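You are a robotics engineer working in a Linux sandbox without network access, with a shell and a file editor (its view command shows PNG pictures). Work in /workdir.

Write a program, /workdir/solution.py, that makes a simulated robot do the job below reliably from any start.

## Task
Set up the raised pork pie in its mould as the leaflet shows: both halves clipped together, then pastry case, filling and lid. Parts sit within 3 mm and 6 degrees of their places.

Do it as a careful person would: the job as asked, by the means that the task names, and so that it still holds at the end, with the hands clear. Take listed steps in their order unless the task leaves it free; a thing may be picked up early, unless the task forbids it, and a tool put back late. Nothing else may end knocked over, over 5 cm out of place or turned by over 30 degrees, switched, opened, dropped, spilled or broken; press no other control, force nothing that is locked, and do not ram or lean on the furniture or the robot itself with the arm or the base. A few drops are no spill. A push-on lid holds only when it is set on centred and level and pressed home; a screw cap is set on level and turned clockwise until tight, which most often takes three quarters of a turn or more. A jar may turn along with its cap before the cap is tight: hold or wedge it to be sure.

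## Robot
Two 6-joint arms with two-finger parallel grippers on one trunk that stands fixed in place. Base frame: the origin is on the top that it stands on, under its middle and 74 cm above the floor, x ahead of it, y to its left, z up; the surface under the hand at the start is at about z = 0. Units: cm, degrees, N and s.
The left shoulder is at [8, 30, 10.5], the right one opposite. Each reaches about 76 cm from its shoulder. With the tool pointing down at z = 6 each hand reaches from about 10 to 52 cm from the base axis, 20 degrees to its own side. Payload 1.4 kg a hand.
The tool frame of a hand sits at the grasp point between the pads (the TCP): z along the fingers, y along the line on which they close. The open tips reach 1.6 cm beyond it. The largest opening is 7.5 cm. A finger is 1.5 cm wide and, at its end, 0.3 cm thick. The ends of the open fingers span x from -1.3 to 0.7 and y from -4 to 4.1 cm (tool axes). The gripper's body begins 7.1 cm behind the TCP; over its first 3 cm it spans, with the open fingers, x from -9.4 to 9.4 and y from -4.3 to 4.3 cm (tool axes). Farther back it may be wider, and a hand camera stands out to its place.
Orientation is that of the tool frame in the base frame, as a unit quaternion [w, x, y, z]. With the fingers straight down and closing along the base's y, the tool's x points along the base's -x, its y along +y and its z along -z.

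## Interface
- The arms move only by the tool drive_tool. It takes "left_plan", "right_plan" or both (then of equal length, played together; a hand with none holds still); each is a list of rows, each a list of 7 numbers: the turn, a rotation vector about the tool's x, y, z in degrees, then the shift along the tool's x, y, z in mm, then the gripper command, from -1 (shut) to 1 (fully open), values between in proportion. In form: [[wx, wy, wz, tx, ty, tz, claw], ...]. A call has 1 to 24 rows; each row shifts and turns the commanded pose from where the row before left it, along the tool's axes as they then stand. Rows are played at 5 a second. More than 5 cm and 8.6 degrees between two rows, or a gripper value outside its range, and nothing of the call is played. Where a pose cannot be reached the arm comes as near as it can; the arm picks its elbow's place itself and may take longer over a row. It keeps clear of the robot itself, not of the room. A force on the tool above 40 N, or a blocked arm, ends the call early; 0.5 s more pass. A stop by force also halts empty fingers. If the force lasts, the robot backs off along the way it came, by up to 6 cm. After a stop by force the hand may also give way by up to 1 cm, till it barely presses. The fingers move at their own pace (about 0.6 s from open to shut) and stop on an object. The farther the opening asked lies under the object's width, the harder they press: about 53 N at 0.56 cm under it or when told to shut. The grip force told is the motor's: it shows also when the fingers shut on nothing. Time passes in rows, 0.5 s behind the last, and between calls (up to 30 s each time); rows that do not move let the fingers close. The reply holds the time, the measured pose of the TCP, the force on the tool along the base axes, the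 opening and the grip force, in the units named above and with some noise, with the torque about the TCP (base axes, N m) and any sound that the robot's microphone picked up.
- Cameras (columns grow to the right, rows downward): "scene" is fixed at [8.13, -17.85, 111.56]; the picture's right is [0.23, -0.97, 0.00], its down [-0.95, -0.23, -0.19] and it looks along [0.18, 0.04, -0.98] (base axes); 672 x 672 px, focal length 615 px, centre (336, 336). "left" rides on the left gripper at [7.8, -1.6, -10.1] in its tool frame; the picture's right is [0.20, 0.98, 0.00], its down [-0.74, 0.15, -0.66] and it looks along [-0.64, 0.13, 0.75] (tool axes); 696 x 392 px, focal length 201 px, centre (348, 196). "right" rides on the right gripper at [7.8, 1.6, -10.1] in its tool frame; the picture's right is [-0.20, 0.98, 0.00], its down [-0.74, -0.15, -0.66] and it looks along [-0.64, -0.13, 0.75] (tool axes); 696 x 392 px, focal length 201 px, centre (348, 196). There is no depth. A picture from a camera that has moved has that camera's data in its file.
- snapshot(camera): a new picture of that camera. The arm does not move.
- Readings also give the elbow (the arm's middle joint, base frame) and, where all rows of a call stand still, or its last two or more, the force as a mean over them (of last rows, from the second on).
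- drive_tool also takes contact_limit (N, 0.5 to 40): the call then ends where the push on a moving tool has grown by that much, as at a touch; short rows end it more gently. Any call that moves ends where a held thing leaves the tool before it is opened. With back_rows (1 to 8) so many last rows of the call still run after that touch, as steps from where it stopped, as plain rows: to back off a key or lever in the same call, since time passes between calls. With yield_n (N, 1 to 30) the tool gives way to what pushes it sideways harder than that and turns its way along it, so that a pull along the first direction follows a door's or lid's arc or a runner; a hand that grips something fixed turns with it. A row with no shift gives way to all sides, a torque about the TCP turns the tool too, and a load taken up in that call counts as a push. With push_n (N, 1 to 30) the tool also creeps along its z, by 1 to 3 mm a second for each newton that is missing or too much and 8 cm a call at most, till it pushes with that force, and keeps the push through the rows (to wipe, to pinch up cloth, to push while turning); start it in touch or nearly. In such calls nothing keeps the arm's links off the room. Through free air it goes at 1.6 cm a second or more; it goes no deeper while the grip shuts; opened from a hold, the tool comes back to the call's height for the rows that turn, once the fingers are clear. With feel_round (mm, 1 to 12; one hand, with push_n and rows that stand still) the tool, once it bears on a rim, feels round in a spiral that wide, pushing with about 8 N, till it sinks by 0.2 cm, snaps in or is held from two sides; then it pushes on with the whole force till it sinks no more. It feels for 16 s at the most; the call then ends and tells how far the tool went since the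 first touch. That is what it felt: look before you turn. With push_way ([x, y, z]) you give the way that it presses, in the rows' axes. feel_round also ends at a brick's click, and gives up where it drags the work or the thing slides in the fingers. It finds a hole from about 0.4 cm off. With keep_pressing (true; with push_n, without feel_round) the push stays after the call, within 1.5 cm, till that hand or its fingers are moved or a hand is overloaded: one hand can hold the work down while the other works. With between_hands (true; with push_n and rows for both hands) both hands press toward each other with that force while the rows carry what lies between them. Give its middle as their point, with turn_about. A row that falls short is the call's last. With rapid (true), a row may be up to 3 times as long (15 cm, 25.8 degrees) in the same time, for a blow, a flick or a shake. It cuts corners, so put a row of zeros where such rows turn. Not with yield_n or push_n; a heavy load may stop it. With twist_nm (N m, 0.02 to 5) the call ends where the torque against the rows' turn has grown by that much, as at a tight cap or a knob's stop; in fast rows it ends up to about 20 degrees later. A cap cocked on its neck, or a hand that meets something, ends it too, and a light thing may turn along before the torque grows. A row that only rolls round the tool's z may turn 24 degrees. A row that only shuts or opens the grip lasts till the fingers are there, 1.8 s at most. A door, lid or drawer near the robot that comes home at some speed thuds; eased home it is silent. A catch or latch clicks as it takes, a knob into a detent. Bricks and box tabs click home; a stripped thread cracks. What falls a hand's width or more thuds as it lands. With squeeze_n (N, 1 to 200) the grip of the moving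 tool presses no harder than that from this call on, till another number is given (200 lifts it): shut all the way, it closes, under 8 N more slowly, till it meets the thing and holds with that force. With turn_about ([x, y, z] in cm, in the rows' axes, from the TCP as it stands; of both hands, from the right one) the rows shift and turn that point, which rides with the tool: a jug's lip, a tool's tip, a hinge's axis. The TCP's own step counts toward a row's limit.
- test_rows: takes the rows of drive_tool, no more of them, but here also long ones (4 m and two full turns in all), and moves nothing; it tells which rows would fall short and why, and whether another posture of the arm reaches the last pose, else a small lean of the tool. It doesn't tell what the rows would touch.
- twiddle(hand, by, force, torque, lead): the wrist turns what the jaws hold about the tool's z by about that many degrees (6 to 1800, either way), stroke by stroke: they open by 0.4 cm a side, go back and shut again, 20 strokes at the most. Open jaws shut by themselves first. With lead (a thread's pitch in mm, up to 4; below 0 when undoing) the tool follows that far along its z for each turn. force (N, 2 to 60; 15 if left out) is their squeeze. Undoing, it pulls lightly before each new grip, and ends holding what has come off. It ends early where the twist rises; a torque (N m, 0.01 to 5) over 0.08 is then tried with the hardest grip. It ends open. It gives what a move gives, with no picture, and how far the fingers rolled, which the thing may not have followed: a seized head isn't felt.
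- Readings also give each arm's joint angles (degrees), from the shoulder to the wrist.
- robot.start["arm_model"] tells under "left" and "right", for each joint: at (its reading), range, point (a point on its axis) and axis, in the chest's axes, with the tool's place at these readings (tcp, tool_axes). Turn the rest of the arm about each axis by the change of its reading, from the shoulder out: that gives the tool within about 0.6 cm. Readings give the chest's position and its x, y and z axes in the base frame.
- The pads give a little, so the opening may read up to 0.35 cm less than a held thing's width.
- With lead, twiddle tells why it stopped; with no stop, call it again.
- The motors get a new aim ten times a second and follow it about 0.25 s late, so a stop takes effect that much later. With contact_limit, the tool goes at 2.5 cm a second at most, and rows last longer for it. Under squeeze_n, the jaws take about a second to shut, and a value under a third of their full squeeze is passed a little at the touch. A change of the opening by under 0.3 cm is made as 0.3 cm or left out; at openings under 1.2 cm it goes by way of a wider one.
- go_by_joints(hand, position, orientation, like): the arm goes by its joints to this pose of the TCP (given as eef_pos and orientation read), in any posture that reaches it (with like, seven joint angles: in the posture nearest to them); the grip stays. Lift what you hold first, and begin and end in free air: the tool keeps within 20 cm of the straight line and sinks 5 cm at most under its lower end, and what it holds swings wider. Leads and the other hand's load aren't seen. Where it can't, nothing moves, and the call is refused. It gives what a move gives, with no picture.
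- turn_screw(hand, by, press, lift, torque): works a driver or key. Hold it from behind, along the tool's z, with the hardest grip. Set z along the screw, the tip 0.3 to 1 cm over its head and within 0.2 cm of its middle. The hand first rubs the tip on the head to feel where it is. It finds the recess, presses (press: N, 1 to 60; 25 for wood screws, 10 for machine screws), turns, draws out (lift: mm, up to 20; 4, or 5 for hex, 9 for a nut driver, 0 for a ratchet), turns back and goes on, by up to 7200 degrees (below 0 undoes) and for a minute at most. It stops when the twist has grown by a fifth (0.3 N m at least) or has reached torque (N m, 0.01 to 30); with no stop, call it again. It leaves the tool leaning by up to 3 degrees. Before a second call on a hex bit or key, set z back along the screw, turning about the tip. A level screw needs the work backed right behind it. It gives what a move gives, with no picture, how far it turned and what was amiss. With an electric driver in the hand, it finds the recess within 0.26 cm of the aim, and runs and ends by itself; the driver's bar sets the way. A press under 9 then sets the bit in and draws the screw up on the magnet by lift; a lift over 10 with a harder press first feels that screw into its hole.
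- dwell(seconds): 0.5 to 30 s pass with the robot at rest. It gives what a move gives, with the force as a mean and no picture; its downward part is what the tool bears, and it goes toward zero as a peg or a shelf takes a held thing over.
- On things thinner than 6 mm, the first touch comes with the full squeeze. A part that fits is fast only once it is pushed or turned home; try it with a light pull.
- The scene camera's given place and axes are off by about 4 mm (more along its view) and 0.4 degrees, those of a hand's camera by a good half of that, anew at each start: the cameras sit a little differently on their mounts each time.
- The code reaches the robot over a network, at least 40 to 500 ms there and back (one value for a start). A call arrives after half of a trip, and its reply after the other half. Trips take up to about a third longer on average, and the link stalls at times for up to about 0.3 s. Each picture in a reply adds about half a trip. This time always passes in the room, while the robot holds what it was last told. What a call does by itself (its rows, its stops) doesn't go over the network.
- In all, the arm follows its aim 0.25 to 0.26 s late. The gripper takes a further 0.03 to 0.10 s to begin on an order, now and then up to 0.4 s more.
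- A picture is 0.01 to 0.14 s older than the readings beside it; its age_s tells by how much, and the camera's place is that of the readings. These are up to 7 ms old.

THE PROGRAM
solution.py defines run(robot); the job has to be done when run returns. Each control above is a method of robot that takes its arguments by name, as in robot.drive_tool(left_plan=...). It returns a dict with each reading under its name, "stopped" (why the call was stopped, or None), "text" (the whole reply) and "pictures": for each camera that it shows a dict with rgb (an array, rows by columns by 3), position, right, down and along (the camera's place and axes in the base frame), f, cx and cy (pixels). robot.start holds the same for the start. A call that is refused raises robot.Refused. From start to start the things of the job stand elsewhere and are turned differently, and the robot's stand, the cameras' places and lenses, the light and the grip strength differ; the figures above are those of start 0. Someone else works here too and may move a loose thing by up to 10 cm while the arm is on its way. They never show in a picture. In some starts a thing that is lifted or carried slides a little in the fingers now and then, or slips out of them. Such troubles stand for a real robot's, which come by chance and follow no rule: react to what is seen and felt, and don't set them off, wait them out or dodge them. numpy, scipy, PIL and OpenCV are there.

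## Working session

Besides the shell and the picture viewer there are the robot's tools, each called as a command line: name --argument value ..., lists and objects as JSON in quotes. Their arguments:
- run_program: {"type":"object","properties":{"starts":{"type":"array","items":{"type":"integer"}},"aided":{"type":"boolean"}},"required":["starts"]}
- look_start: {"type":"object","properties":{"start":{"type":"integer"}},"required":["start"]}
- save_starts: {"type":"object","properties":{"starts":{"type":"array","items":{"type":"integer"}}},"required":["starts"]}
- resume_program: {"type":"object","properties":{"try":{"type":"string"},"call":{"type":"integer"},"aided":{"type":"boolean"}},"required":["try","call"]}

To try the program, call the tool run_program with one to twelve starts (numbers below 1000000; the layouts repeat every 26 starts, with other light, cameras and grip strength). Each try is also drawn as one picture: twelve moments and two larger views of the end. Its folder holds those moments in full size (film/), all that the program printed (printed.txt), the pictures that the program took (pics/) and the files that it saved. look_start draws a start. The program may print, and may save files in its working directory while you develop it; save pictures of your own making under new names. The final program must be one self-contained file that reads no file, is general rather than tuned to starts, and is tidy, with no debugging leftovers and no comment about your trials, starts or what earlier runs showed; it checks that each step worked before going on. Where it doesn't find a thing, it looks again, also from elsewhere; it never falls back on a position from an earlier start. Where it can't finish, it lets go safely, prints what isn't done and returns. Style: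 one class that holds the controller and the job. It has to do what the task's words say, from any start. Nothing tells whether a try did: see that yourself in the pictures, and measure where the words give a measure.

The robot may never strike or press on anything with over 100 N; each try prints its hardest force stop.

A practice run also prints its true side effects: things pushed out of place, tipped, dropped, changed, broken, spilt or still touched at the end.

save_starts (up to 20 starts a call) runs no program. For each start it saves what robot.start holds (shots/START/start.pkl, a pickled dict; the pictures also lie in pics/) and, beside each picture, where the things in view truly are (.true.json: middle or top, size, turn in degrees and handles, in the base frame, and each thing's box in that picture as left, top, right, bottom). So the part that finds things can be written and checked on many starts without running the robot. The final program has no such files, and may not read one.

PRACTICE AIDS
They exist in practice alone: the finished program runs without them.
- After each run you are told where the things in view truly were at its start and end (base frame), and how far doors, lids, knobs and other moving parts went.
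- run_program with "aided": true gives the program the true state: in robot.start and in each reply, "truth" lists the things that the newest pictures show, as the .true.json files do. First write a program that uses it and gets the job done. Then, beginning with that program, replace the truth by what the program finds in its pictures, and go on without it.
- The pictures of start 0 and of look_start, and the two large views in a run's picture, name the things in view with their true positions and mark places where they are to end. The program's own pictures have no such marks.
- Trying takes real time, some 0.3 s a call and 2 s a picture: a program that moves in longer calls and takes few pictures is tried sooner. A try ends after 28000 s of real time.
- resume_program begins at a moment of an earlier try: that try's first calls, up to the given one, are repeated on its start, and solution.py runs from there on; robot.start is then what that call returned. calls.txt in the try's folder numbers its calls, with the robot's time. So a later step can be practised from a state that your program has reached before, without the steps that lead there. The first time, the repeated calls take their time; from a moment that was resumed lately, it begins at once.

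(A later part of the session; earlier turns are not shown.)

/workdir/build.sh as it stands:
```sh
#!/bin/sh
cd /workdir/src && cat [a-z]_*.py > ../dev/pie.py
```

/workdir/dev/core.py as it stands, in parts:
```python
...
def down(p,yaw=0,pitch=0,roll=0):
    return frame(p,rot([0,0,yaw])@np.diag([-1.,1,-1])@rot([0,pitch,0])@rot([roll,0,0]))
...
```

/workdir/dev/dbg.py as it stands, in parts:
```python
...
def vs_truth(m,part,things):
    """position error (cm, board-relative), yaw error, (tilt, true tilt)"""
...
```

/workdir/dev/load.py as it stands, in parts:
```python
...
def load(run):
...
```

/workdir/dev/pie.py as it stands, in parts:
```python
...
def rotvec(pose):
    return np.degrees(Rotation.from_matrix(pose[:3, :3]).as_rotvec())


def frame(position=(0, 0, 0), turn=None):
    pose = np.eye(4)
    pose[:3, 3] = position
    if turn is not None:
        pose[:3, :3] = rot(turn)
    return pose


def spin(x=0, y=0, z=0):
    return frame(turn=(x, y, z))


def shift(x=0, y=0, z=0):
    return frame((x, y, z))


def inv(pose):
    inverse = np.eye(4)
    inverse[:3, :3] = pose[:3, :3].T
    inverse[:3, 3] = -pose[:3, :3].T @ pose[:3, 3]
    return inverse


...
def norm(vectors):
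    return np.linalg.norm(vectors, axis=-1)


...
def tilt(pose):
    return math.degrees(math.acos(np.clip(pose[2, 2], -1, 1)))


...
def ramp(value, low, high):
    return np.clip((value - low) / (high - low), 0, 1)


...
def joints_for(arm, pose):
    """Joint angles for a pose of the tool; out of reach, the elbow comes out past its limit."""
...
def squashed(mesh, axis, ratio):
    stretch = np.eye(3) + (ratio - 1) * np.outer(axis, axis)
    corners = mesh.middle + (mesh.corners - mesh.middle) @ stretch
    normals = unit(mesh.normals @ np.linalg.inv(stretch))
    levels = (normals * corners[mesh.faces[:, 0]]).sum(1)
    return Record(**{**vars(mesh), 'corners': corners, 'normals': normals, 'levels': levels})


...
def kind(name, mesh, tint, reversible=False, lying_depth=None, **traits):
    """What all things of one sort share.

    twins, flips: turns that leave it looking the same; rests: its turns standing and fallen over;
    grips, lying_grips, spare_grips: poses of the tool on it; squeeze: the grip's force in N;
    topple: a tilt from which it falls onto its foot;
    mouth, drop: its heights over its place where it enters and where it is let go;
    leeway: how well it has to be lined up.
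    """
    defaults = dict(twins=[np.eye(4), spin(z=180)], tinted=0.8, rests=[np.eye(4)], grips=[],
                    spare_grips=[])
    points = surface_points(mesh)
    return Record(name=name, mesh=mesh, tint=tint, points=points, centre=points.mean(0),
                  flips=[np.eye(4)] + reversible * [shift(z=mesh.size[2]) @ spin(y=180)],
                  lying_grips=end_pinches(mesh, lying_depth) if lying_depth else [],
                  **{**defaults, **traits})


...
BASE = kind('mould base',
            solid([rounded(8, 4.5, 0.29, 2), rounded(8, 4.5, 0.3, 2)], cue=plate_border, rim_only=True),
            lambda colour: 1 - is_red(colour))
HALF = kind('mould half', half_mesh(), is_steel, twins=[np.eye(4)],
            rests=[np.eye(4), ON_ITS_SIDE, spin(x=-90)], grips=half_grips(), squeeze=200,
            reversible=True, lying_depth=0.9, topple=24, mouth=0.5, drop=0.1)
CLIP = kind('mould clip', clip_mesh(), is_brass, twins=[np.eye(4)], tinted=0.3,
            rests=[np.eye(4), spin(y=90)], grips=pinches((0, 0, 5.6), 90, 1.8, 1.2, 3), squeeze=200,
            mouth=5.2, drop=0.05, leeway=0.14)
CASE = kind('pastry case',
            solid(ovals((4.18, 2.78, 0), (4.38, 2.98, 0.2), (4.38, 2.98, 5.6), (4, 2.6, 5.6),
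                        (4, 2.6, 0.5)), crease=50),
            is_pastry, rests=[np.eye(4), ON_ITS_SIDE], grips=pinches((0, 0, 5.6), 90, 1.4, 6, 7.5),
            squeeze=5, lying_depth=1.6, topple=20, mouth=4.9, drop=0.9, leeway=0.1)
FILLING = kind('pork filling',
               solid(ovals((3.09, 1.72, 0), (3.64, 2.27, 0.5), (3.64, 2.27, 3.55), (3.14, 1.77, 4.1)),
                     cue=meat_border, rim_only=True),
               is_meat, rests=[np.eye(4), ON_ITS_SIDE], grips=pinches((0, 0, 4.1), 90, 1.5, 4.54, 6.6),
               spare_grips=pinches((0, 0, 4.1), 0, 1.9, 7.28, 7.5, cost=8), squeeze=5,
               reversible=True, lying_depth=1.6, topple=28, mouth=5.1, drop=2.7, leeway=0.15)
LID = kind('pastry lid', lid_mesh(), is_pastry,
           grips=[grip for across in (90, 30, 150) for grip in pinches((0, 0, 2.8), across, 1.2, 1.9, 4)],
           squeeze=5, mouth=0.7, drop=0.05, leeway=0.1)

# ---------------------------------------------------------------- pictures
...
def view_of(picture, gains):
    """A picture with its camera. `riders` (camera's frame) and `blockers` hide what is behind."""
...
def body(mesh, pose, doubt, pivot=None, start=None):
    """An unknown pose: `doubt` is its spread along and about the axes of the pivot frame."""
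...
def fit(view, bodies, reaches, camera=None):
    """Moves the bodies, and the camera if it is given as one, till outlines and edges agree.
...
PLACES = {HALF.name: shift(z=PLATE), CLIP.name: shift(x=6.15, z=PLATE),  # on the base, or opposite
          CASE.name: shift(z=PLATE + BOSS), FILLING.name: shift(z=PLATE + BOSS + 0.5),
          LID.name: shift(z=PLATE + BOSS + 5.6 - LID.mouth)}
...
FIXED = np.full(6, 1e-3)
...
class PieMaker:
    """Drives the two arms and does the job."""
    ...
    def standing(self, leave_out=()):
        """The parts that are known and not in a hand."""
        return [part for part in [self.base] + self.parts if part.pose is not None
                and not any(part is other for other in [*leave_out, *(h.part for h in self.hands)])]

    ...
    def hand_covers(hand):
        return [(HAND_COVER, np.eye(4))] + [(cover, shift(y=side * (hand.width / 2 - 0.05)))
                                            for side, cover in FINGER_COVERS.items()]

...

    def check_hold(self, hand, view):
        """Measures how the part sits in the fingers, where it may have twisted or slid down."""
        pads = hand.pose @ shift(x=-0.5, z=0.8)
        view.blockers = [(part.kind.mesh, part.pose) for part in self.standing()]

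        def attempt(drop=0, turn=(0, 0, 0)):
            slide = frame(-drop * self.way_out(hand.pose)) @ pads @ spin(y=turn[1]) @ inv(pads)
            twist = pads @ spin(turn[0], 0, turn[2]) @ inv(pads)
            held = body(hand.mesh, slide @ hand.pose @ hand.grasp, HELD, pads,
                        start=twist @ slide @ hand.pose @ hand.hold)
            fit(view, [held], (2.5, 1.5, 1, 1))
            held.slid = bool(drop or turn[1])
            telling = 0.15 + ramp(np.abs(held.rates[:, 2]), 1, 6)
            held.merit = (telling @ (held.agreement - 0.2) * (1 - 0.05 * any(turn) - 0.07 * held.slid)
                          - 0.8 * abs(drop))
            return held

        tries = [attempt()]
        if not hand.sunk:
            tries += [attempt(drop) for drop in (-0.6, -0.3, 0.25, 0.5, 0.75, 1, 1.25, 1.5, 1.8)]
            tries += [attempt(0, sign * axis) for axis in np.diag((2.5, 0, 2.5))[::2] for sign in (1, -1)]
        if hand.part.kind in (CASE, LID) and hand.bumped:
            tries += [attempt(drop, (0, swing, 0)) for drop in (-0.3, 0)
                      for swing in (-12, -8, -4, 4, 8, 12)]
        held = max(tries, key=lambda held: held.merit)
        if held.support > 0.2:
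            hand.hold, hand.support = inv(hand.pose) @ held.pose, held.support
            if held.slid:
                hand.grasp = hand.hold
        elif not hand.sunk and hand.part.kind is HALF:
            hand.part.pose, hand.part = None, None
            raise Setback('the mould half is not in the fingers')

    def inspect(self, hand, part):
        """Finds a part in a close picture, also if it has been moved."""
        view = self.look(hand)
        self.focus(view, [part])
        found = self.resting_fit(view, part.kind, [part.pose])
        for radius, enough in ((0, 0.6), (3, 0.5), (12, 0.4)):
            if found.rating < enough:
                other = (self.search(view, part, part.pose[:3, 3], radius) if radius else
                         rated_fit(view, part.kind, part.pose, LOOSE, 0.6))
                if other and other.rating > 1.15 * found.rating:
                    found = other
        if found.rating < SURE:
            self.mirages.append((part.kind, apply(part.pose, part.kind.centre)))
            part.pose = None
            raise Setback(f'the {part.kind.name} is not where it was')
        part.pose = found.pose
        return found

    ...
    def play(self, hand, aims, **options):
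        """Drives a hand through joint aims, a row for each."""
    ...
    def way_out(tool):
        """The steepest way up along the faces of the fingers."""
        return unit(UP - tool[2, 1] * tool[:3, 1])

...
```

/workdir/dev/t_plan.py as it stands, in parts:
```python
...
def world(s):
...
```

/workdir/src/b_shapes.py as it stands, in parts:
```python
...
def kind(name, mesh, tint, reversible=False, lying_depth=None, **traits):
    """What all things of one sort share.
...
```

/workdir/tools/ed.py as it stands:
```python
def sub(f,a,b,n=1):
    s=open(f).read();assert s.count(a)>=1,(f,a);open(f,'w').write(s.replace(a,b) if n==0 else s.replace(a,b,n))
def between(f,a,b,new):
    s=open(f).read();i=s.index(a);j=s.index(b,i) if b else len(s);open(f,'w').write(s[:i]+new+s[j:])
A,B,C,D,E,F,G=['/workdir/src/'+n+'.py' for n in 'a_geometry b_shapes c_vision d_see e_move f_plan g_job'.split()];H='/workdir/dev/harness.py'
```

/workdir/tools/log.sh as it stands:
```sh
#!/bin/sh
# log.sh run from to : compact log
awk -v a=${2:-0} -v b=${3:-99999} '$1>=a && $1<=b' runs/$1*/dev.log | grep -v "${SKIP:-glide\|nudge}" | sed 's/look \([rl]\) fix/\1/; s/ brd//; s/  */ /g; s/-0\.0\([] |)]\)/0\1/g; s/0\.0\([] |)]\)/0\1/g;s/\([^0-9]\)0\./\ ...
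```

View /tmp/m.png

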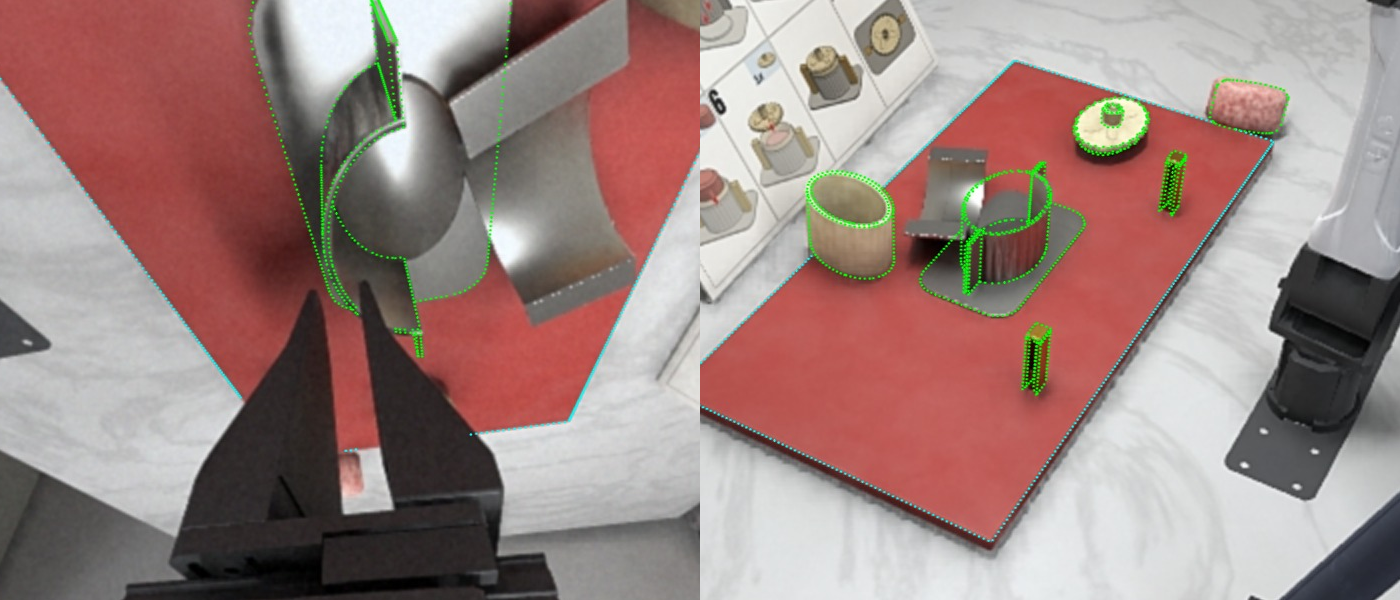

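```bash
cd /workdir; W=210 SKIP=xxx tools/log.sh 022_start8 39 61; cd dev; python3 - <<'E'
import pickle
st,c=pickle.load(open('../runs/022_start8/calls.pkl','rb'))
for i in range(38,62):
    n,k,r=c[i]
    if 'truth' in r and n=='snapshot':print(i+1,[(t['centre'],t['tilt']) for t in r['truth'] if 'half' in t['name']])
E
```

```text
 39 fingers 1.43 -> 1.44 .1 N
 40 glide r 1 [ 38. -32. 10.] miss [ .14 -.02 -.01]
 41 r .06 .90 base .73/.9[.19 -.02 0] half .57/.9[.20 -.00 -.2] e(0 -.1 0 1 0/0)
 41 SEATED half True .02 .2 [.01 .01 .30|.1 0 -.2] TRUE hal(.1 0 0 -1/0)
 43 glide r 3 [ 1. -57. 17.] miss [-.12 -.07 .01]
 44 stock filling off (array([-.25, .16, .07]), 16.41612917879371, (23, 23))
 44 take half right 2.6 [.68 3.20 4.58|15.7 0 179.3] [ 24. 32. 77. 67. -9. -66.]
 46 glide r 3 [ 44. -15. 12.] miss [-.17 -.09 .01]
 47 r 1.49 .87
 47 inspect half .54 [-18.93 6.04 1.50|0 0 .3] e(0 -.1 0 0 0/0)
 47 take half right 2.6 [.68 3.20 4.58|15.7 0 179.3] [ 24. 32. 77. 67. -9. -66.]
 48 glide r 1 [ 44. -15. 9.] miss [-.09 -.02 -.15]
 49 r .25 .89 half .53/.9[-18.93 6.03 .3] e(0 -.1 0 0 0/0)
 50 glide r 1 [ 44. -15. 6.] miss [ .08 -.05 -.12]
 51 r .12 .89 half .51/.8[-18.97 6.08 -.2] e(0 0 0 -0 0/0)
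 52 r .01 .89 half .51/.8[-18.98 6.09 -.1] e(0 0 0 -0 0/0)
 53 fingers 0 -> .27 55.9 N
 54 glide r 1 [ 44. -15. 9.] miss [ .12 .06 -.15]
 55 r .08 .89 held .52 at [-19.28 6.16 2.87|-.8 .3 .4] e(-.1 0 0 0 1/2) Fz-2.4
 58 glide r 3 [ 31. -32. 13.] miss [-.16 .08 .54]
 59 r 1.61 .91 held .34 at [-.87 .01 6.17|1.4 1.2 179.1] e(.1 -.1 .1 -1 1/5) Fz1.3 base .61/.6[.08 -.01 .1] half .56/.8[-.00 .02 -.7]
 60 glide r 1 [ 31. -32. 7.] miss [-.15 -.09 -.01]
 61 r .04 .84 held .32 at [.05 -.93 .79|.6 -2.9 -179.9] e(0 -.1 .2 -1 2/4) Fz1.2 base .46/.4[.08 .06 .2] half .16/1.0[-.00 .02 -.7]
41 [([35.6, -32.1, 4.4], 0), ([41.7, -13.0, 4.1], 0)]
44 [([35.6, -32.1, 4.4], 0), ([41.7, -13.0, 4.1], 0)]
47 [([35.6, -32.1, 4.4], 0), ([41.7, -13.0, 4.1], 0)]
49 [([35.6, -32.1, 4.4], 0), ([41.7, -13.0, 4.1], 0)]
51 [([35.6, -32.1, 4.4], 0), ([41.7, -13.0, 4.1], 0)]
52 [([35.6, -32.1, 4.4], 0), ([41.7, -13.0, 4.1], 0)]
55 [([35.6, -32.1, 4.4], 0), ([41.9, -12.9, 6.9], 2)]
59 [([35.6, -32.1, 4.4], 0), ([32.3, -31.1, 10.2], 5)]
61 [([40.2, -33.0, 3.4], 94), ([31.6, -32.0, 4.8], 4)]
```

```bash
cd /workdir/dev; cat > rep.py <<'E'
"""replay helper: world(run) -> iterate looks with a PieMaker set to the recorded state"""
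import sys,pickle,glob
from dbg import *
class Fake:
    def __init__(s,st):s.start=st
KK={k.name.split()[1]:k for k in(BASE,HALF,CLIP,CASE,FILLING,LID)}
def looks(run):
    d=glob.glob(f'/workdir/runs/{run}*')[0];st,calls=pickle.load(open(d+'/calls.pkl','rb'));m=PieMaker(Fake(st))
    for s in pickle.load(open(d+'/states.pkl','rb')):
        r=calls[s['call']-1][2]
        if s['side'] not in r.get('pictures',{}):continue
        h=[h for h in m.hands if h.side==s['side']][0];m.board=s['board'];todo=list(s['parts'])
        for o in m.hands:o.part=None
        for p in [m.base]+m.parts:
            e=next((e for e in todo if e[0]==p.kind.name.split()[1]),None);p.pose,p.placed=None,False
            if e:p.pose,p.placed=e[1:];todo=[x for x in todo if x is not e]
        h.pose,h.width,h.mount=s['tool'],s['width'],inv(s['tool'])@s['cam'];h.read=joints_for(h.arm,h.pose);h.offset=np.zeros(6)
        v=view_of(r['pictures'][s['side']],m.gains[s['side']]);v.pose=s['cam'];v.covers=v.blockers=[]
        v.riders=[(a,inv(h.mount)@b) for a,b in m.hand_covers(h)]
        if s['held']:
            k=KK[s['held'][0]];h.part=next(p for p in m.parts if p.kind is k and p.pose is None);h.hold=inv(h.pose)@s['held'][1];h.grasp=s['grasp'];h.mesh=k.mesh;h.sunk=h.bumped=False
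        yield s['call'],m,h,v,r.get('truth'),s
E
cat > /tmp/a.py <<'E'
import sys;sys.path.insert(0,'/workdir/dev')
from rep import *
for run in sys.argv[1:]:
  print(run)
  for c,m,h,v,T,s in looks(run):
    if h.part and h.part.kind is HALF and abs(h.hold[1,2])<.5 and c<125:
        pads=h.pose@shift(x=-.5,z=.8);v.blockers=[(p.kind.mesh,p.pose) for p in m.standing()];res=[]
        for tx in(-5,-2.5,0,2.5,5):
          for ty in(-4,0,4):
            b=body(HALF.mesh,h.pose@h.grasp,(.1,.03,.15,4,4,1),pads,start=pads@spin(tx,ty,0)@inv(pads)@h.pose@h.hold);fit(v,[b],(2.5,1.5,1,1));res.append(b)
        b=max(res,key=lambda b:b.support);b0=body(HALF.mesh,h.pose@h.hold,FIXED);fit(v,[b0],(1,))
        e=vs_truth(m,Record(kind=HALF,pose=b.pose),T)
        print(c,'%.2f>%.2f'%(b0.support,b.support),rotvec(inv(pads)@b.pose@inv(h.pose@h.grasp)@pads).round(1),'tilt %.1f>%.1f'%(tilt(h.pose@h.hold),tilt(b.pose)),e and (e[2][1],e[0]))
E
export OMP_NUM_THREADS=1; python3 /tmp/a.py 022_start8 022_start0 022_start24
```

```text
022_start8
18 0.43>0.47 [ 0.7  0.6 -0.2] tilt 0.4>1.0 (1, array([ 0.03,  0.03, -0.04]))
23 0.44>0.59 [ 0.3  0.7 -0.3] tilt 1.5>1.8 (1, array([-0.04, -0.16, -0.12]))
25 0.41>0.46 [-0.3 -0.8 -0.7] tilt 0.9>1.3 (1, array([-0.01, -0.18, -0.04]))
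29 0.38>0.41 [0.8 0.5 0. ] tilt 1.6>1.1 (1, array([-0.05,  0.04, -0.07]))
31 0.39>0.41 [-0.1 -0.8 -0.7] tilt 1.5>2.1 (1, array([ 0.06, -0.17, -0.12]))
35 0.41>0.44 [-0.2 -0.7 -0.8] tilt 0.7>1.2 (1, array([ 0.05, -0.17, -0.11]))
37 0.38>0.42 [-0.3 -0.8 -0.7] tilt 1.0>1.4 (1, array([ 0.02, -0.19, -0.09]))
55 0.52>0.56 [-1.7 -0.3  0.2] tilt 1.0>1.5 (2, array([-0.05, -0.04,  0.1 ]))
59 0.34>0.42 [-2.6  0.7  1.5] tilt 1.3>2.2 (5, array([ 0.18, -0.04,  0.22]))
61 0.32>0.45 [-3.5  0.6  0.3] tilt 2.0>1.8 (4, array([ 0.  , -0.15,  0.29]))
64 0.35>0.45 [-3.4  0.4  0.4] tilt 1.4>2.4 (4, array([ 0.04, -0.1 ,  0.28]))
68 0.34>0.42 [-3.6  1.1  0.4] tilt 0.7>3.6 (4, array([ 0.03, -0.11,  0.21]))
70 0.33>0.42 [0.1 4.6 0.2] tilt 0.7>4.2 (4, array([0.01, 0.06, 0.13]))
72 0.34>0.42 [-3.7  1.1  0.3] tilt 0.6>3.7 (4, array([ 0.07, -0.02,  0.22]))
022_start0
18 0.48>0.48 [1.1 0.1 0.5] tilt 1.4>1.7 (2, array([ 0.1 ,  0.12, -0.15]))
21 0.50>0.53 [ 1.  -0.2  0.4] tilt 0.5>0.2 (1, array([ 0.11, -0.  ,  0.11]))
23 0.45>0.47 [ 0.7 -0.   0.7] tilt 1.6>1.4 (0, array([ 0.13, -0.06,  0.12]))
27 0.44>0.45 [ 1.1 -0.1  0.5] tilt 1.3>0.7 (0, array([ 0.18, -0.01,  0.14]))
29 0.45>0.46 [ 0.9 -0.2  0.6] tilt 0.7>0.3 (0, array([0.14, 0.03, 0.17]))
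47 0.52>0.55 [ 0.8 -0.1 -0.2] tilt 1.3>1.4 (2, array([ 0.09, -0.12, -0.09]))
50 0.52>0.54 [ 0.6 -0.  -0.1] tilt 0.9>0.9 (1, array([ 0.07,  0.07, -0.06]))
52 0.46>0.49 [ 0.3  0.3 -0.4] tilt 1.0>1.1 (1, array([ 0.13,  0.21, -0.07]))
54 0.46>0.48 [ 0.6  0.1 -0. ] tilt 1.2>1.2 (1, array([ 0.12,  0.24, -0.07]))
58 0.41>0.43 [ 0.2  0.3 -0.5] tilt 0.4>0.5 (0, array([ 0.09,  0.16, -0.04]))
60 0.47>0.47 [0.6 0.2 0.2] tilt 0.5>0.7 (1, array([0.13, 0.11, 0.01]))
022_start24
20 0.29>0.35 [-1.7 -0.3  0.7] tilt 0.1>1.6 (2, array([-0.18, -0.22,  0.14]))
24 0.35>0.40 [-1.8 -0.5  0.6] tilt 0.9>2.7 (3, array([0.04, 0.22, 0.1 ]))
26 0.33>0.37 [-1.6 -0.7  0.5] tilt 0.5>0.7 (1, array([0.04, 0.22, 0.1 ]))
30 0.33>0.36 [-1.6  0.7  0.4] tilt 0.2>1.3 (1, array([-0.02,  0.3 ,  0.01]))
106 0.36>0.38 [-1.3 -0.3 -0.6] tilt 1.1>1.0 (179, array([-0.01,  0.03,  0.08]))
110 0.33>0.46 [-1.8  2.9 -0.5] tilt 0.5>2.7 (176, array([-0.15, -0.05,  0.15]))
112 0.32>0.45 [-1.6  3.2 -0.6] tilt 2.1>2.8 (177, array([-0.11, -0.01,  0.16]))
114 0.32>0.39 [-1.4  4.5 -0.1] tilt 2.9>4.4 (176, array([-0.14,  0.12, -0.1 ]))
118 0.35>0.39 [-0.9  3.4 -0.6] tilt 0.9>2.8 (177, array([-0.15,  0.03, -0.01]))
```

```bash
cd /workdir; python3 - <<'E'
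import cv2,numpy as np
d='/workdir/runs/022_start8/ov/'
ims=[cv2.imread(d+'%03d.jpg'%k)[0:560,380:1030] for k in(164,170,178,189)]
cv2.imwrite('/tmp/m.png',np.vstack([np.hstack(ims[:2]),np.hstack(ims[2:])]))
E
```

```text
(no output)
```

View /tmp/m.png

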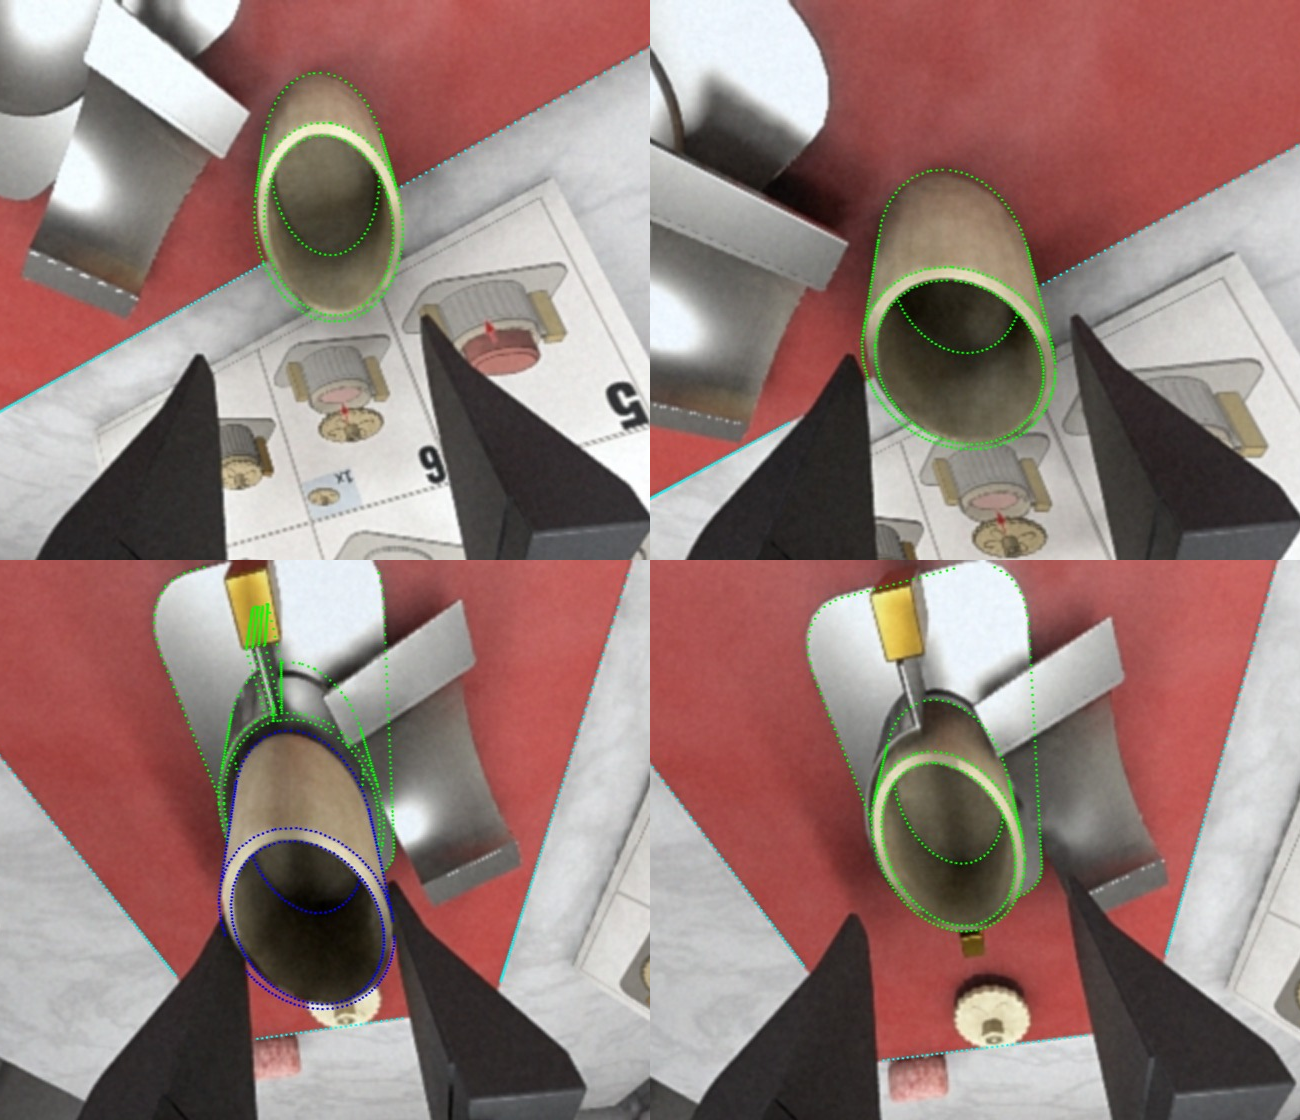

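```bash
cd /workdir; PYTHONPATH=tools python3 - <<'E'
from ed import *
between(D,"    def check_hold(","    def inspect(",'''    def check_hold(self, hand, view):
        """Measures how the part sits in the fingers, where it may have twisted or slid down."""
        sort, pads = hand.part.kind, hand.pose @ shift(x=-0.5, z=0.8)
        view.blockers = [(part.kind.mesh, part.pose) for part in self.standing()]

        def attempt(origin, drop=0.0, turn=(0, 0, 0)):
            slide = frame(-drop * self.way_out(hand.pose))
            held = body(hand.mesh, slide @ origin.guess, sort.play, pads,
                        start=pads @ spin(*turn) @ inv(pads) @ slide @ origin.pose)
            fit(view, [held], (2.5, 1.5, 1, 1))
            held.drop = origin.drop + drop
            twist = rotvec(inv(pads) @ held.pose @ inv(held.guess) @ pads) / sort.play[3:]
            telling = 0.15 + ramp(np.abs(held.rates[:, 2]), 1, 6)
            held.merit = (telling @ (held.agreement - 0.2) * (0.93 if held.drop else 1)
                          - 0.8 * abs(held.drop) - 0.3 * twist @ twist)
            return held

        held = attempt(Record(guess=hand.pose @ hand.grasp, pose=hand.pose @ hand.hold, drop=0))
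        drops = [dict(drop=drop) for drop in (-0.6, -0.3, 0.25, 0.5, 0.75, 1, 1.25, 1.5, 1.8)]
        turns = [dict(turn=sign * turn) for turn in np.diag(sort.play[3:]) for sign in (1.3, -1.3)]
        for changes in ([turns] if hand.sunk else [turns + drops, turns, drops[1:3]]):
            held = max([held] + [attempt(held, **change) for change in changes],
                       key=lambda held: held.merit)
        hand.support = held.support
        if held.support > 0.2:
            hand.hold, hand.grasp = inv(hand.pose) @ held.pose, inv(hand.pose) @ held.guess

''')
sub(B,"    leeway: how well it has to be lined up.","    leeway: how well it has to be lined up; play: the spread of its pose in the fingers.")
sub(B,"topple=24, mouth=0.5, drop=0.1)","topple=21, mouth=0.5, drop=0.1,\n            play=(0.06, 0.03, 0.08, 2.5, 2, 1))")
sub(B,"mouth=5.2, drop=0.05, leeway=0.14)","mouth=5.2, drop=0.05, leeway=0.14, play=(0.03, 0.03, 0.06, 1, 1, 1))")
sub(B,"drop=0.9, leeway=0.1)","drop=0.9, leeway=0.1,\n            play=(0.03, 0.03, 0.06, 1.5, 2, 3))")
sub(B,"drop=2.7, leeway=0.15)","drop=2.7, leeway=0.15,\n               play=(0.02, 0.03, 0.06, 1.5, 0.5, 2))")
sub(B,"drop=0.05, leeway=0.1)\n","drop=0.05, leeway=0.1, play=(0.03, 0.03, 0.06, 1.5, 1.5, 2))\n")
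E
cp dev/pie.py dev/pie_old.py; ./build.sh; cd dev; cat > t_held.py <<'E'
"""replays hold episodes through check_hold; errors vs truth for recorded and new"""
from rep import *
import collections,os
for k,v in eval(os.environ.get('PLAY','{}')).items():KK[k].play=v
only=os.environ.get('ONLY');R=collections.defaultdict(list)
for run in sys.argv[1:]:
  last=None
  for c,m,h,v,T,s in looks(run):
    if not h.part or not T:last=None;continue
    k=h.part.kind;n=k.name.split()[1]
    if only and n not in only:continue
    old=h.pose@h.hold
    if last is None:last=(s['grasp'],s['grasp'])
    h.hold,h.grasp=last;ax=last[1][1,:3];w={'case':6,'filling':4.54,'lid':1.9}.get(n) if abs(ax[2])<.5 else k.mesh.size[2]
    h.mesh=squashed(k.mesh,ax,(h.width+.08)/w) if k.squeeze<10 else k.mesh
    onb=inv(m.base.pose)@old;h.sunk=n!='half' and abs(onb[0,3])<7.5 and abs(onb[1,3])<1 and onb[2,3]<PLACES[k.name][2,3]+k.mouth-.7
    m.check_hold(h,v);last=h.hold,h.grasp;row=[]
    for P in(old,h.pose@h.hold):
        e=vs_truth(m,Record(kind=k,pose=P),T)
        if not e or norm(e[0])>3:break
        t=min(e[2][1],180-e[2][1]) if tilt(P)<60 else e[2][1];row.append([*e[0],e[1],tilt(P)-t])
    else:
        R[n].append(np.array(row))
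        if os.environ.get('V'):print(run,c,n,'%.2f'%h.support,np.array(row[0]).round(1),np.array(row[1]).round(1))
for n,r in R.items():
    r=np.array(r)
    for i in(0,1):print('%8s'%n,len(r),['old','new'][i],'mean|e|',np.abs(r[:,i]).mean(0),'p90',np.percentile(np.abs(r[:,i]),90,axis=0),'bias z %.2f'%r[:,i,2].mean())
E
export OMP_NUM_THREADS=1; time python3 t_held.py 022_start0 022_start8 022_start24 020_start12 020_start14 020_start4
```

```text
    half 86 old mean|e| [0.11 0.19 0.14 0.82 0.78] p90 [0.22 0.36 0.27 1.57 1.92] bias z 0.03
    half 86 new mean|e| [0.11 0.19 0.15 0.54 0.56] p90 [0.22 0.37 0.26 1.18 1.19] bias z 0.06
    clip 189 old mean|e| [0.25 0.19 0.99 0.28 1.26] p90 [0.5  0.32 2.04 0.52 4.75] bias z 0.95
    clip 189 new mean|e| [0.08 0.19 0.28 0.24 2.42] p90 [0.29 0.27 0.59 0.53 6.64] bias z 0.23
    case 35 old mean|e| [0.05 0.1  0.11 1.32 1.5 ] p90 [0.09 0.18 0.28 4.63 4.32] bias z 0.10
    case 35 new mean|e| [0.05 0.11 0.12 1.17 0.61] p90 [0.1  0.18 0.28 3.58 0.95] bias z 0.11
 filling 15 old mean|e| [0.1  0.11 0.2  0.95 2.92] p90 [0.23 0.21 0.34 3.4  6.11] bias z -0.04
 filling 15 new mean|e| [0.09 0.17 0.13 1.23 0.76] p90 [0.21 0.38 0.32 3.43 2.01] bias z 0.11
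     lid 14 old mean|e| [0.08 0.13 0.03 0.62 0.31] p90 [0.15 0.23 0.06 1.37 0.8 ] bias z 0.01
     lid 14 new mean|e| [0.08 0.12 0.03 0.29 0.32] p90 [0.15 0.22 0.06 0.65 0.66] bias z 0.01
real	0m41.931s
user	0m41.459s
sys	0m0.328s
```

```bash
cd /workdir/dev; export OMP_NUM_THREADS=1; V=1 ONLY=clip python3 t_held.py 020_start4 | awk 'NR%6==1' | cut -c1-120| head -30; V=1 ONLY=clip python3 t_held.py 022_start0 022_start8 020_start12 020_start14 | tail -2;  V=1 ONLY=case,filling python3 t_held.py 022_start0 022_start8 020_start12 020_start14 | sed 's/  */ /g'
```

```text
020_start4 116 clip 0.61 [0.  0.2 0.  0.2 0.3] [ 0.   0.2 -0.   0.2  0.7]
020_start4 132 clip 0.58 [ 0.1 -0.   0.1  0.5 -0.7] [ 0.1 -0.  -0.1  0.5 -0.6]
020_start4 163 clip 0.52 [ 0.   0.3  1.2  0.3 -5.8] [-0.  -0.  -0.   0.4 -0.6]
020_start4 175 clip 0.45 [ 0.   0.3  1.2 -0.5 -5. ] [-0.  -0.  -0.  -0.3 -0. ]
020_start4 189 clip 0.56 [-0.7 -0.1  1.7 -0.2 -5.2] [-0.3 -0.2  0.5 -0.4  0.7]
020_start4 202 clip 0.54 [-0.6 -0.   1.7  0.2 -4.7] [-0.3 -0.1  0.5  0.1  0.6]
020_start4 215 clip 0.51 [-0.6 -0.   1.8  0.3 -3.2] [-0.3 -0.   0.6  0.2  2.2]
020_start4 228 clip 0.47 [-0.5 -0.1  2.1  0.  -0.6] [-0.1 -0.2  0.7 -0.   4.4]
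020_start4 240 clip 0.49 [-0.5 -0.1  2.   0.1  1.4] [-0.1 -0.1  0.6 -0.1  6.9]
020_start4 253 clip 0.48 [-0.5 -0.1  2.   0.2  1.7] [-0.  -0.2  0.6  0.   7.1]
020_start4 266 clip 0.49 [-0.4 -0.1  2.   0.3  0. ] [ 0.  -0.1  0.6  0.1  5.5]
020_start4 279 clip 0.45 [-0.4 -0.1  2.   0.1  0.1] [ 0.  -0.1  0.6  0.   5.5]
020_start4 292 clip 0.47 [-0.4 -0.1  2.   0.1 -0.1] [-0.  -0.1  0.6 -0.1  5.4]
020_start4 305 clip 0.47 [-0.4 -0.1  2.   0.2 -0.1] [-0.  -0.1  0.6  0.   5.3]
020_start4 318 clip 0.44 [-0.4 -0.1  2.1  0.2 -1.8] [-0.  -0.1  0.6  0.1  3.6]
020_start4 330 clip 0.43 [-0.5 -0.1  2.   0.3  0.4] [-0.  -0.1  0.5  0.1  6. ]
020_start4 343 clip 0.45 [-0.4 -0.1  2.   0.2  0. ] [ 0.  -0.1  0.6  0.1  5.6]
020_start4 356 clip 0.46 [-0.4 -0.1  2.   0.4  0.1] [ 0.  -0.1  0.6  0.3  5.6]
    clip 84 old mean|e| [0.08 0.28 0.06 0.36 0.52] p90 [0.26 1.48 0.22 0.71 0.93] bias z -0.02
    clip 84 new mean|e| [0.08 0.29 0.06 0.36 0.54] p90 [0.26 1.48 0.22 0.69 0.95] bias z -0.02
022_start0 151 case 0.59 [-0. 0.1 -0. -0.3 0.4] [ 0. 0.1 -0. -0.3 0.4]
022_start0 155 case 0.64 [-0. 0.1 -0. -0.6 -0.3] [-0. 0.1 -0. -0.7 0.1]
022_start0 157 case 0.64 [ 0.1 -0. -0. 0.1 -0.6] [ 0.1 -0. -0. -0. -0.3]
022_start0 159 case 0.63 [ 0. 0. -0. 0.2 -0.5] [ 0. 0. -0. -0.1 -0.4]
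022_start0 161 case 0.61 [ 0.1 0. -0. 0.1 -0. ] [ 0.1 0. -0. 0. 0.2]
022_start0 163 case 0.61 [0. 0.1 0. 0.4 0.2] [0. 0. 0. 0.1 0.7]
022_start0 165 case 0.60 [-0. 0.1 0. 0.1 0. ] [-0. 0.1 0. -0.2 0.4]
022_start0 182 filling 0.42 [ 0. 0.5 0.5 -0.1 0.3] [0. 0.5 0.5 0.3 0.4]
022_start0 186 filling 0.30 [-0. -0. 0.3 -5.3 2.6] [-0. -0. 0.3 -5.1 3.1]
022_start0 188 filling 0.26 [-0. -0.1 0.3 -6.2 2.4] [-0. -0.1 0.3 -6. 2.6]
022_start0 209 filling 0.56 [ 0.3 0. -0.1 0.3 -0.3] [ 0.3 -0. -0.1 -0.5 -0.3]
022_start0 212 filling 0.56 [ 0. 0. -0.1 0.6 -0.3] [ 0. 0. -0. -0. -0.2]
022_start0 214 filling 0.61 [ 0.1 0.1 -0. 0.6 0.7] [ 0.1 0.1 -0. 0. 0.6]
022_start0 218 filling 0.60 [ 0. -0. -0. -0.3 1.2] [ 0. -0. -0. -0.9 1.1]
022_start0 220 filling 0.62 [ 0. 0. -0. -0.3 -0.5] [ 0. 0. 0. -0.8 -0.6]
022_start0 222 filling 0.70 [ 0.1 -0. 0. -0.1 -0.7] [ 0.1 -0. 0. -0.5 -0.7]
022_start8 173 case 0.50 [-0.1 0.6 0.1 -5.3 0.5] [-0. 0.6 0.1 -4. 0.6]
022_start8 176 case 0.52 [-0. 0.2 0.3 -4.3 0.3] [-0. 0.1 0.2 -3.5 0.1]
022_start8 178 case 0.50 [-0. 0.1 0.3 -4.9 -0.1] [-0. 0. 0.3 -3.2 -0.2]
022_start8 180 case 0.51 [ 0. 0.1 0.3 -4.9 -0.1] [ 0. 0.1 0.3 -3.4 -0. ]
022_start8 182 case 0.53 [ 0.1 0.3 0.3 -5.1 -1.8] [ 0.1 0.1 0.3 -3.6 -0.1]
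022_start8 184 case 0.51 [ 0.1 0.1 0.3 -3.5 -0.5] [ 0.1 0.2 0.3 -3.5 -1. ]
022_start8 186 case 0.50 [ 0.1 0.1 0.3 -3.5 -0.5] [ 0.1 0.2 0.3 -2.7 0.4]
020_start12 172 case 0.64 [ 0.1 0.1 0.1 -0.3 0.3] [ 0.1 0.1 0.1 -0. 0.4]
020_start12 176 case 0.67 [ 0.1 -0. 0.2 0.5 0.9] [ 0.1 -0. 0.2 0.5 0.9]
020_start12 178 case 0.68 [0.1 0. 0.2 0. 0.1] [ 0.1 0. 0.2 -0. 0.1]
020_start12 182 case 0.69 [0.1 0.1 0.1 0.1 2.6] [ 0.1 -0.1 0.2 -0.2 -0.6]
020_start12 184 case 0.70 [ 0.1 0.1 0.1 0.6 -3.5] [ 0.1 -0.1 0.2 0.2 -0.1]
020_start12 188 case 0.69 [ 0.1 0. 0.1 1. -3.4] [ 0.1 -0.1 0.2 0.6 0.5]
020_start12 192 case 0.68 [ 0.1 0.2 0.1 0.1 -3.5] [ 0.1 -0. 0.2 -0.1 0.5]
020_start12 196 case 0.68 [ 0.1 0. 0.1 1. -3.3] [ 0.1 -0.1 0.2 0.7 0.6]
020_start12 198 case 0.67 [ 0. -0. 0.1 0.1 -3.3] [ 0. -0.2 0.2 -0.1 -0. ]
020_start12 200 case 0.67 [ 0.1 0.1 -0. 0.2 -5.5] [ 0.1 -0.2 0.1 -0.2 -0.1]
020_start12 202 case 0.64 [ 0.1 0. -0. 0.4 -4.9] [ 0.1 -0.2 0.1 -0.2 -0. ]
020_start12 222 filling 0.50 [ 0.1 0.1 -0.3 -0.1 5.6] [-0. -0.1 0. -0.6 0. ]
020_start12 225 filling 0.65 [ 0.3 -0.2 -0.2 -0.1 -5.9] [ 0.2 -0.4 0.2 -1. -0.1]
020_start12 227 filling 0.64 [ 0.2 -0.2 -0.3 0.1 -6.1] [ 0.2 -0.4 0.1 -0.9 -0.6]
020_start12 230 filling 0.64 [ 0.1 -0.1 -0.2 0.1 -4.5] [ 0.1 -0.3 0.2 -0.8 0.1]
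020_start12 232 filling 0.61 [ 0.1 -0.2 -0.2 0.2 -6.1] [ 0.1 -0.4 0.1 -0.7 -0.3]
020_start12 234 filling 0.63 [ 0.1 -0.1 -0.3 0. -6.6] [ 0.1 -0.3 0.1 -0.4 -0.8]
020_start14 193 case 0.57 [ 0. -0.1 -0. -0.2 -0.3] [ 0. -0. -0. -0.1 -0.4]
020_start14 197 case 0.54 [-0. -0.1 0.1 0.1 -0.2] [-0. -0.2 0. 0.8 0.6]
020_start14 199 case 0.50 [-0.1 -0.1 0.1 -0.5 -0. ] [-0. -0.2 0.1 -0.3 -0.5]
020_start14 203 case 0.51 [-0. -0. 0.1 -0.5 -0.3] [-0. -0.1 0.1 -0.4 -1.1]
020_start14 207 case 0.55 [-0. -0.1 0.1 -0.7 -0. ] [-0. -0.2 0. 0.2 -0.3]
020_start14 211 case 0.50 [-0. -0.1 0.1 0.2 0.5] [-0. -0.1 0.1 0.4 -0.3]
020_start14 215 case 0.51 [-0. -0.1 0.1 0.2 0.4] [-0. -0.2 0.1 0.2 -0.4]
020_start14 217 case 0.51 [-0.1 -0. 0.1 -0.9 -0.5] [-0.1 -0.1 0.1 -0.2 0.2]
020_start14 219 case 0.32 [-0.1 0.2 0. 2.3 -8. ] [-0.1 0.1 0. 4.8 -5.9]
020_start14 221 case 0.35 [-0. 0.2 -0. 2.8 -5. ] [-0.1 0.1 0. 5.3 -3.2]
 case 35 old mean|e| [0.05 0.1 0.11 1.32 1.5 ] p90 [0.09 0.18 0.28 4.63 4.32] bias z 0.10
 case 35 new mean|e| [0.05 0.11 0.12 1.17 0.61] p90 [0.1 0.18 0.28 3.58 0.95] bias z 0.11
 filling 15 old mean|e| [0.1 0.11 0.2 0.95 2.92] p90 [0.23 0.21 0.34 3.4 6.11] bias z -0.04
 filling 15 new mean|e| [0.09 0.17 0.13 1.23 0.76] p90 [0.21 0.38 0.32 3.43 2.01] bias z 0.11
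```

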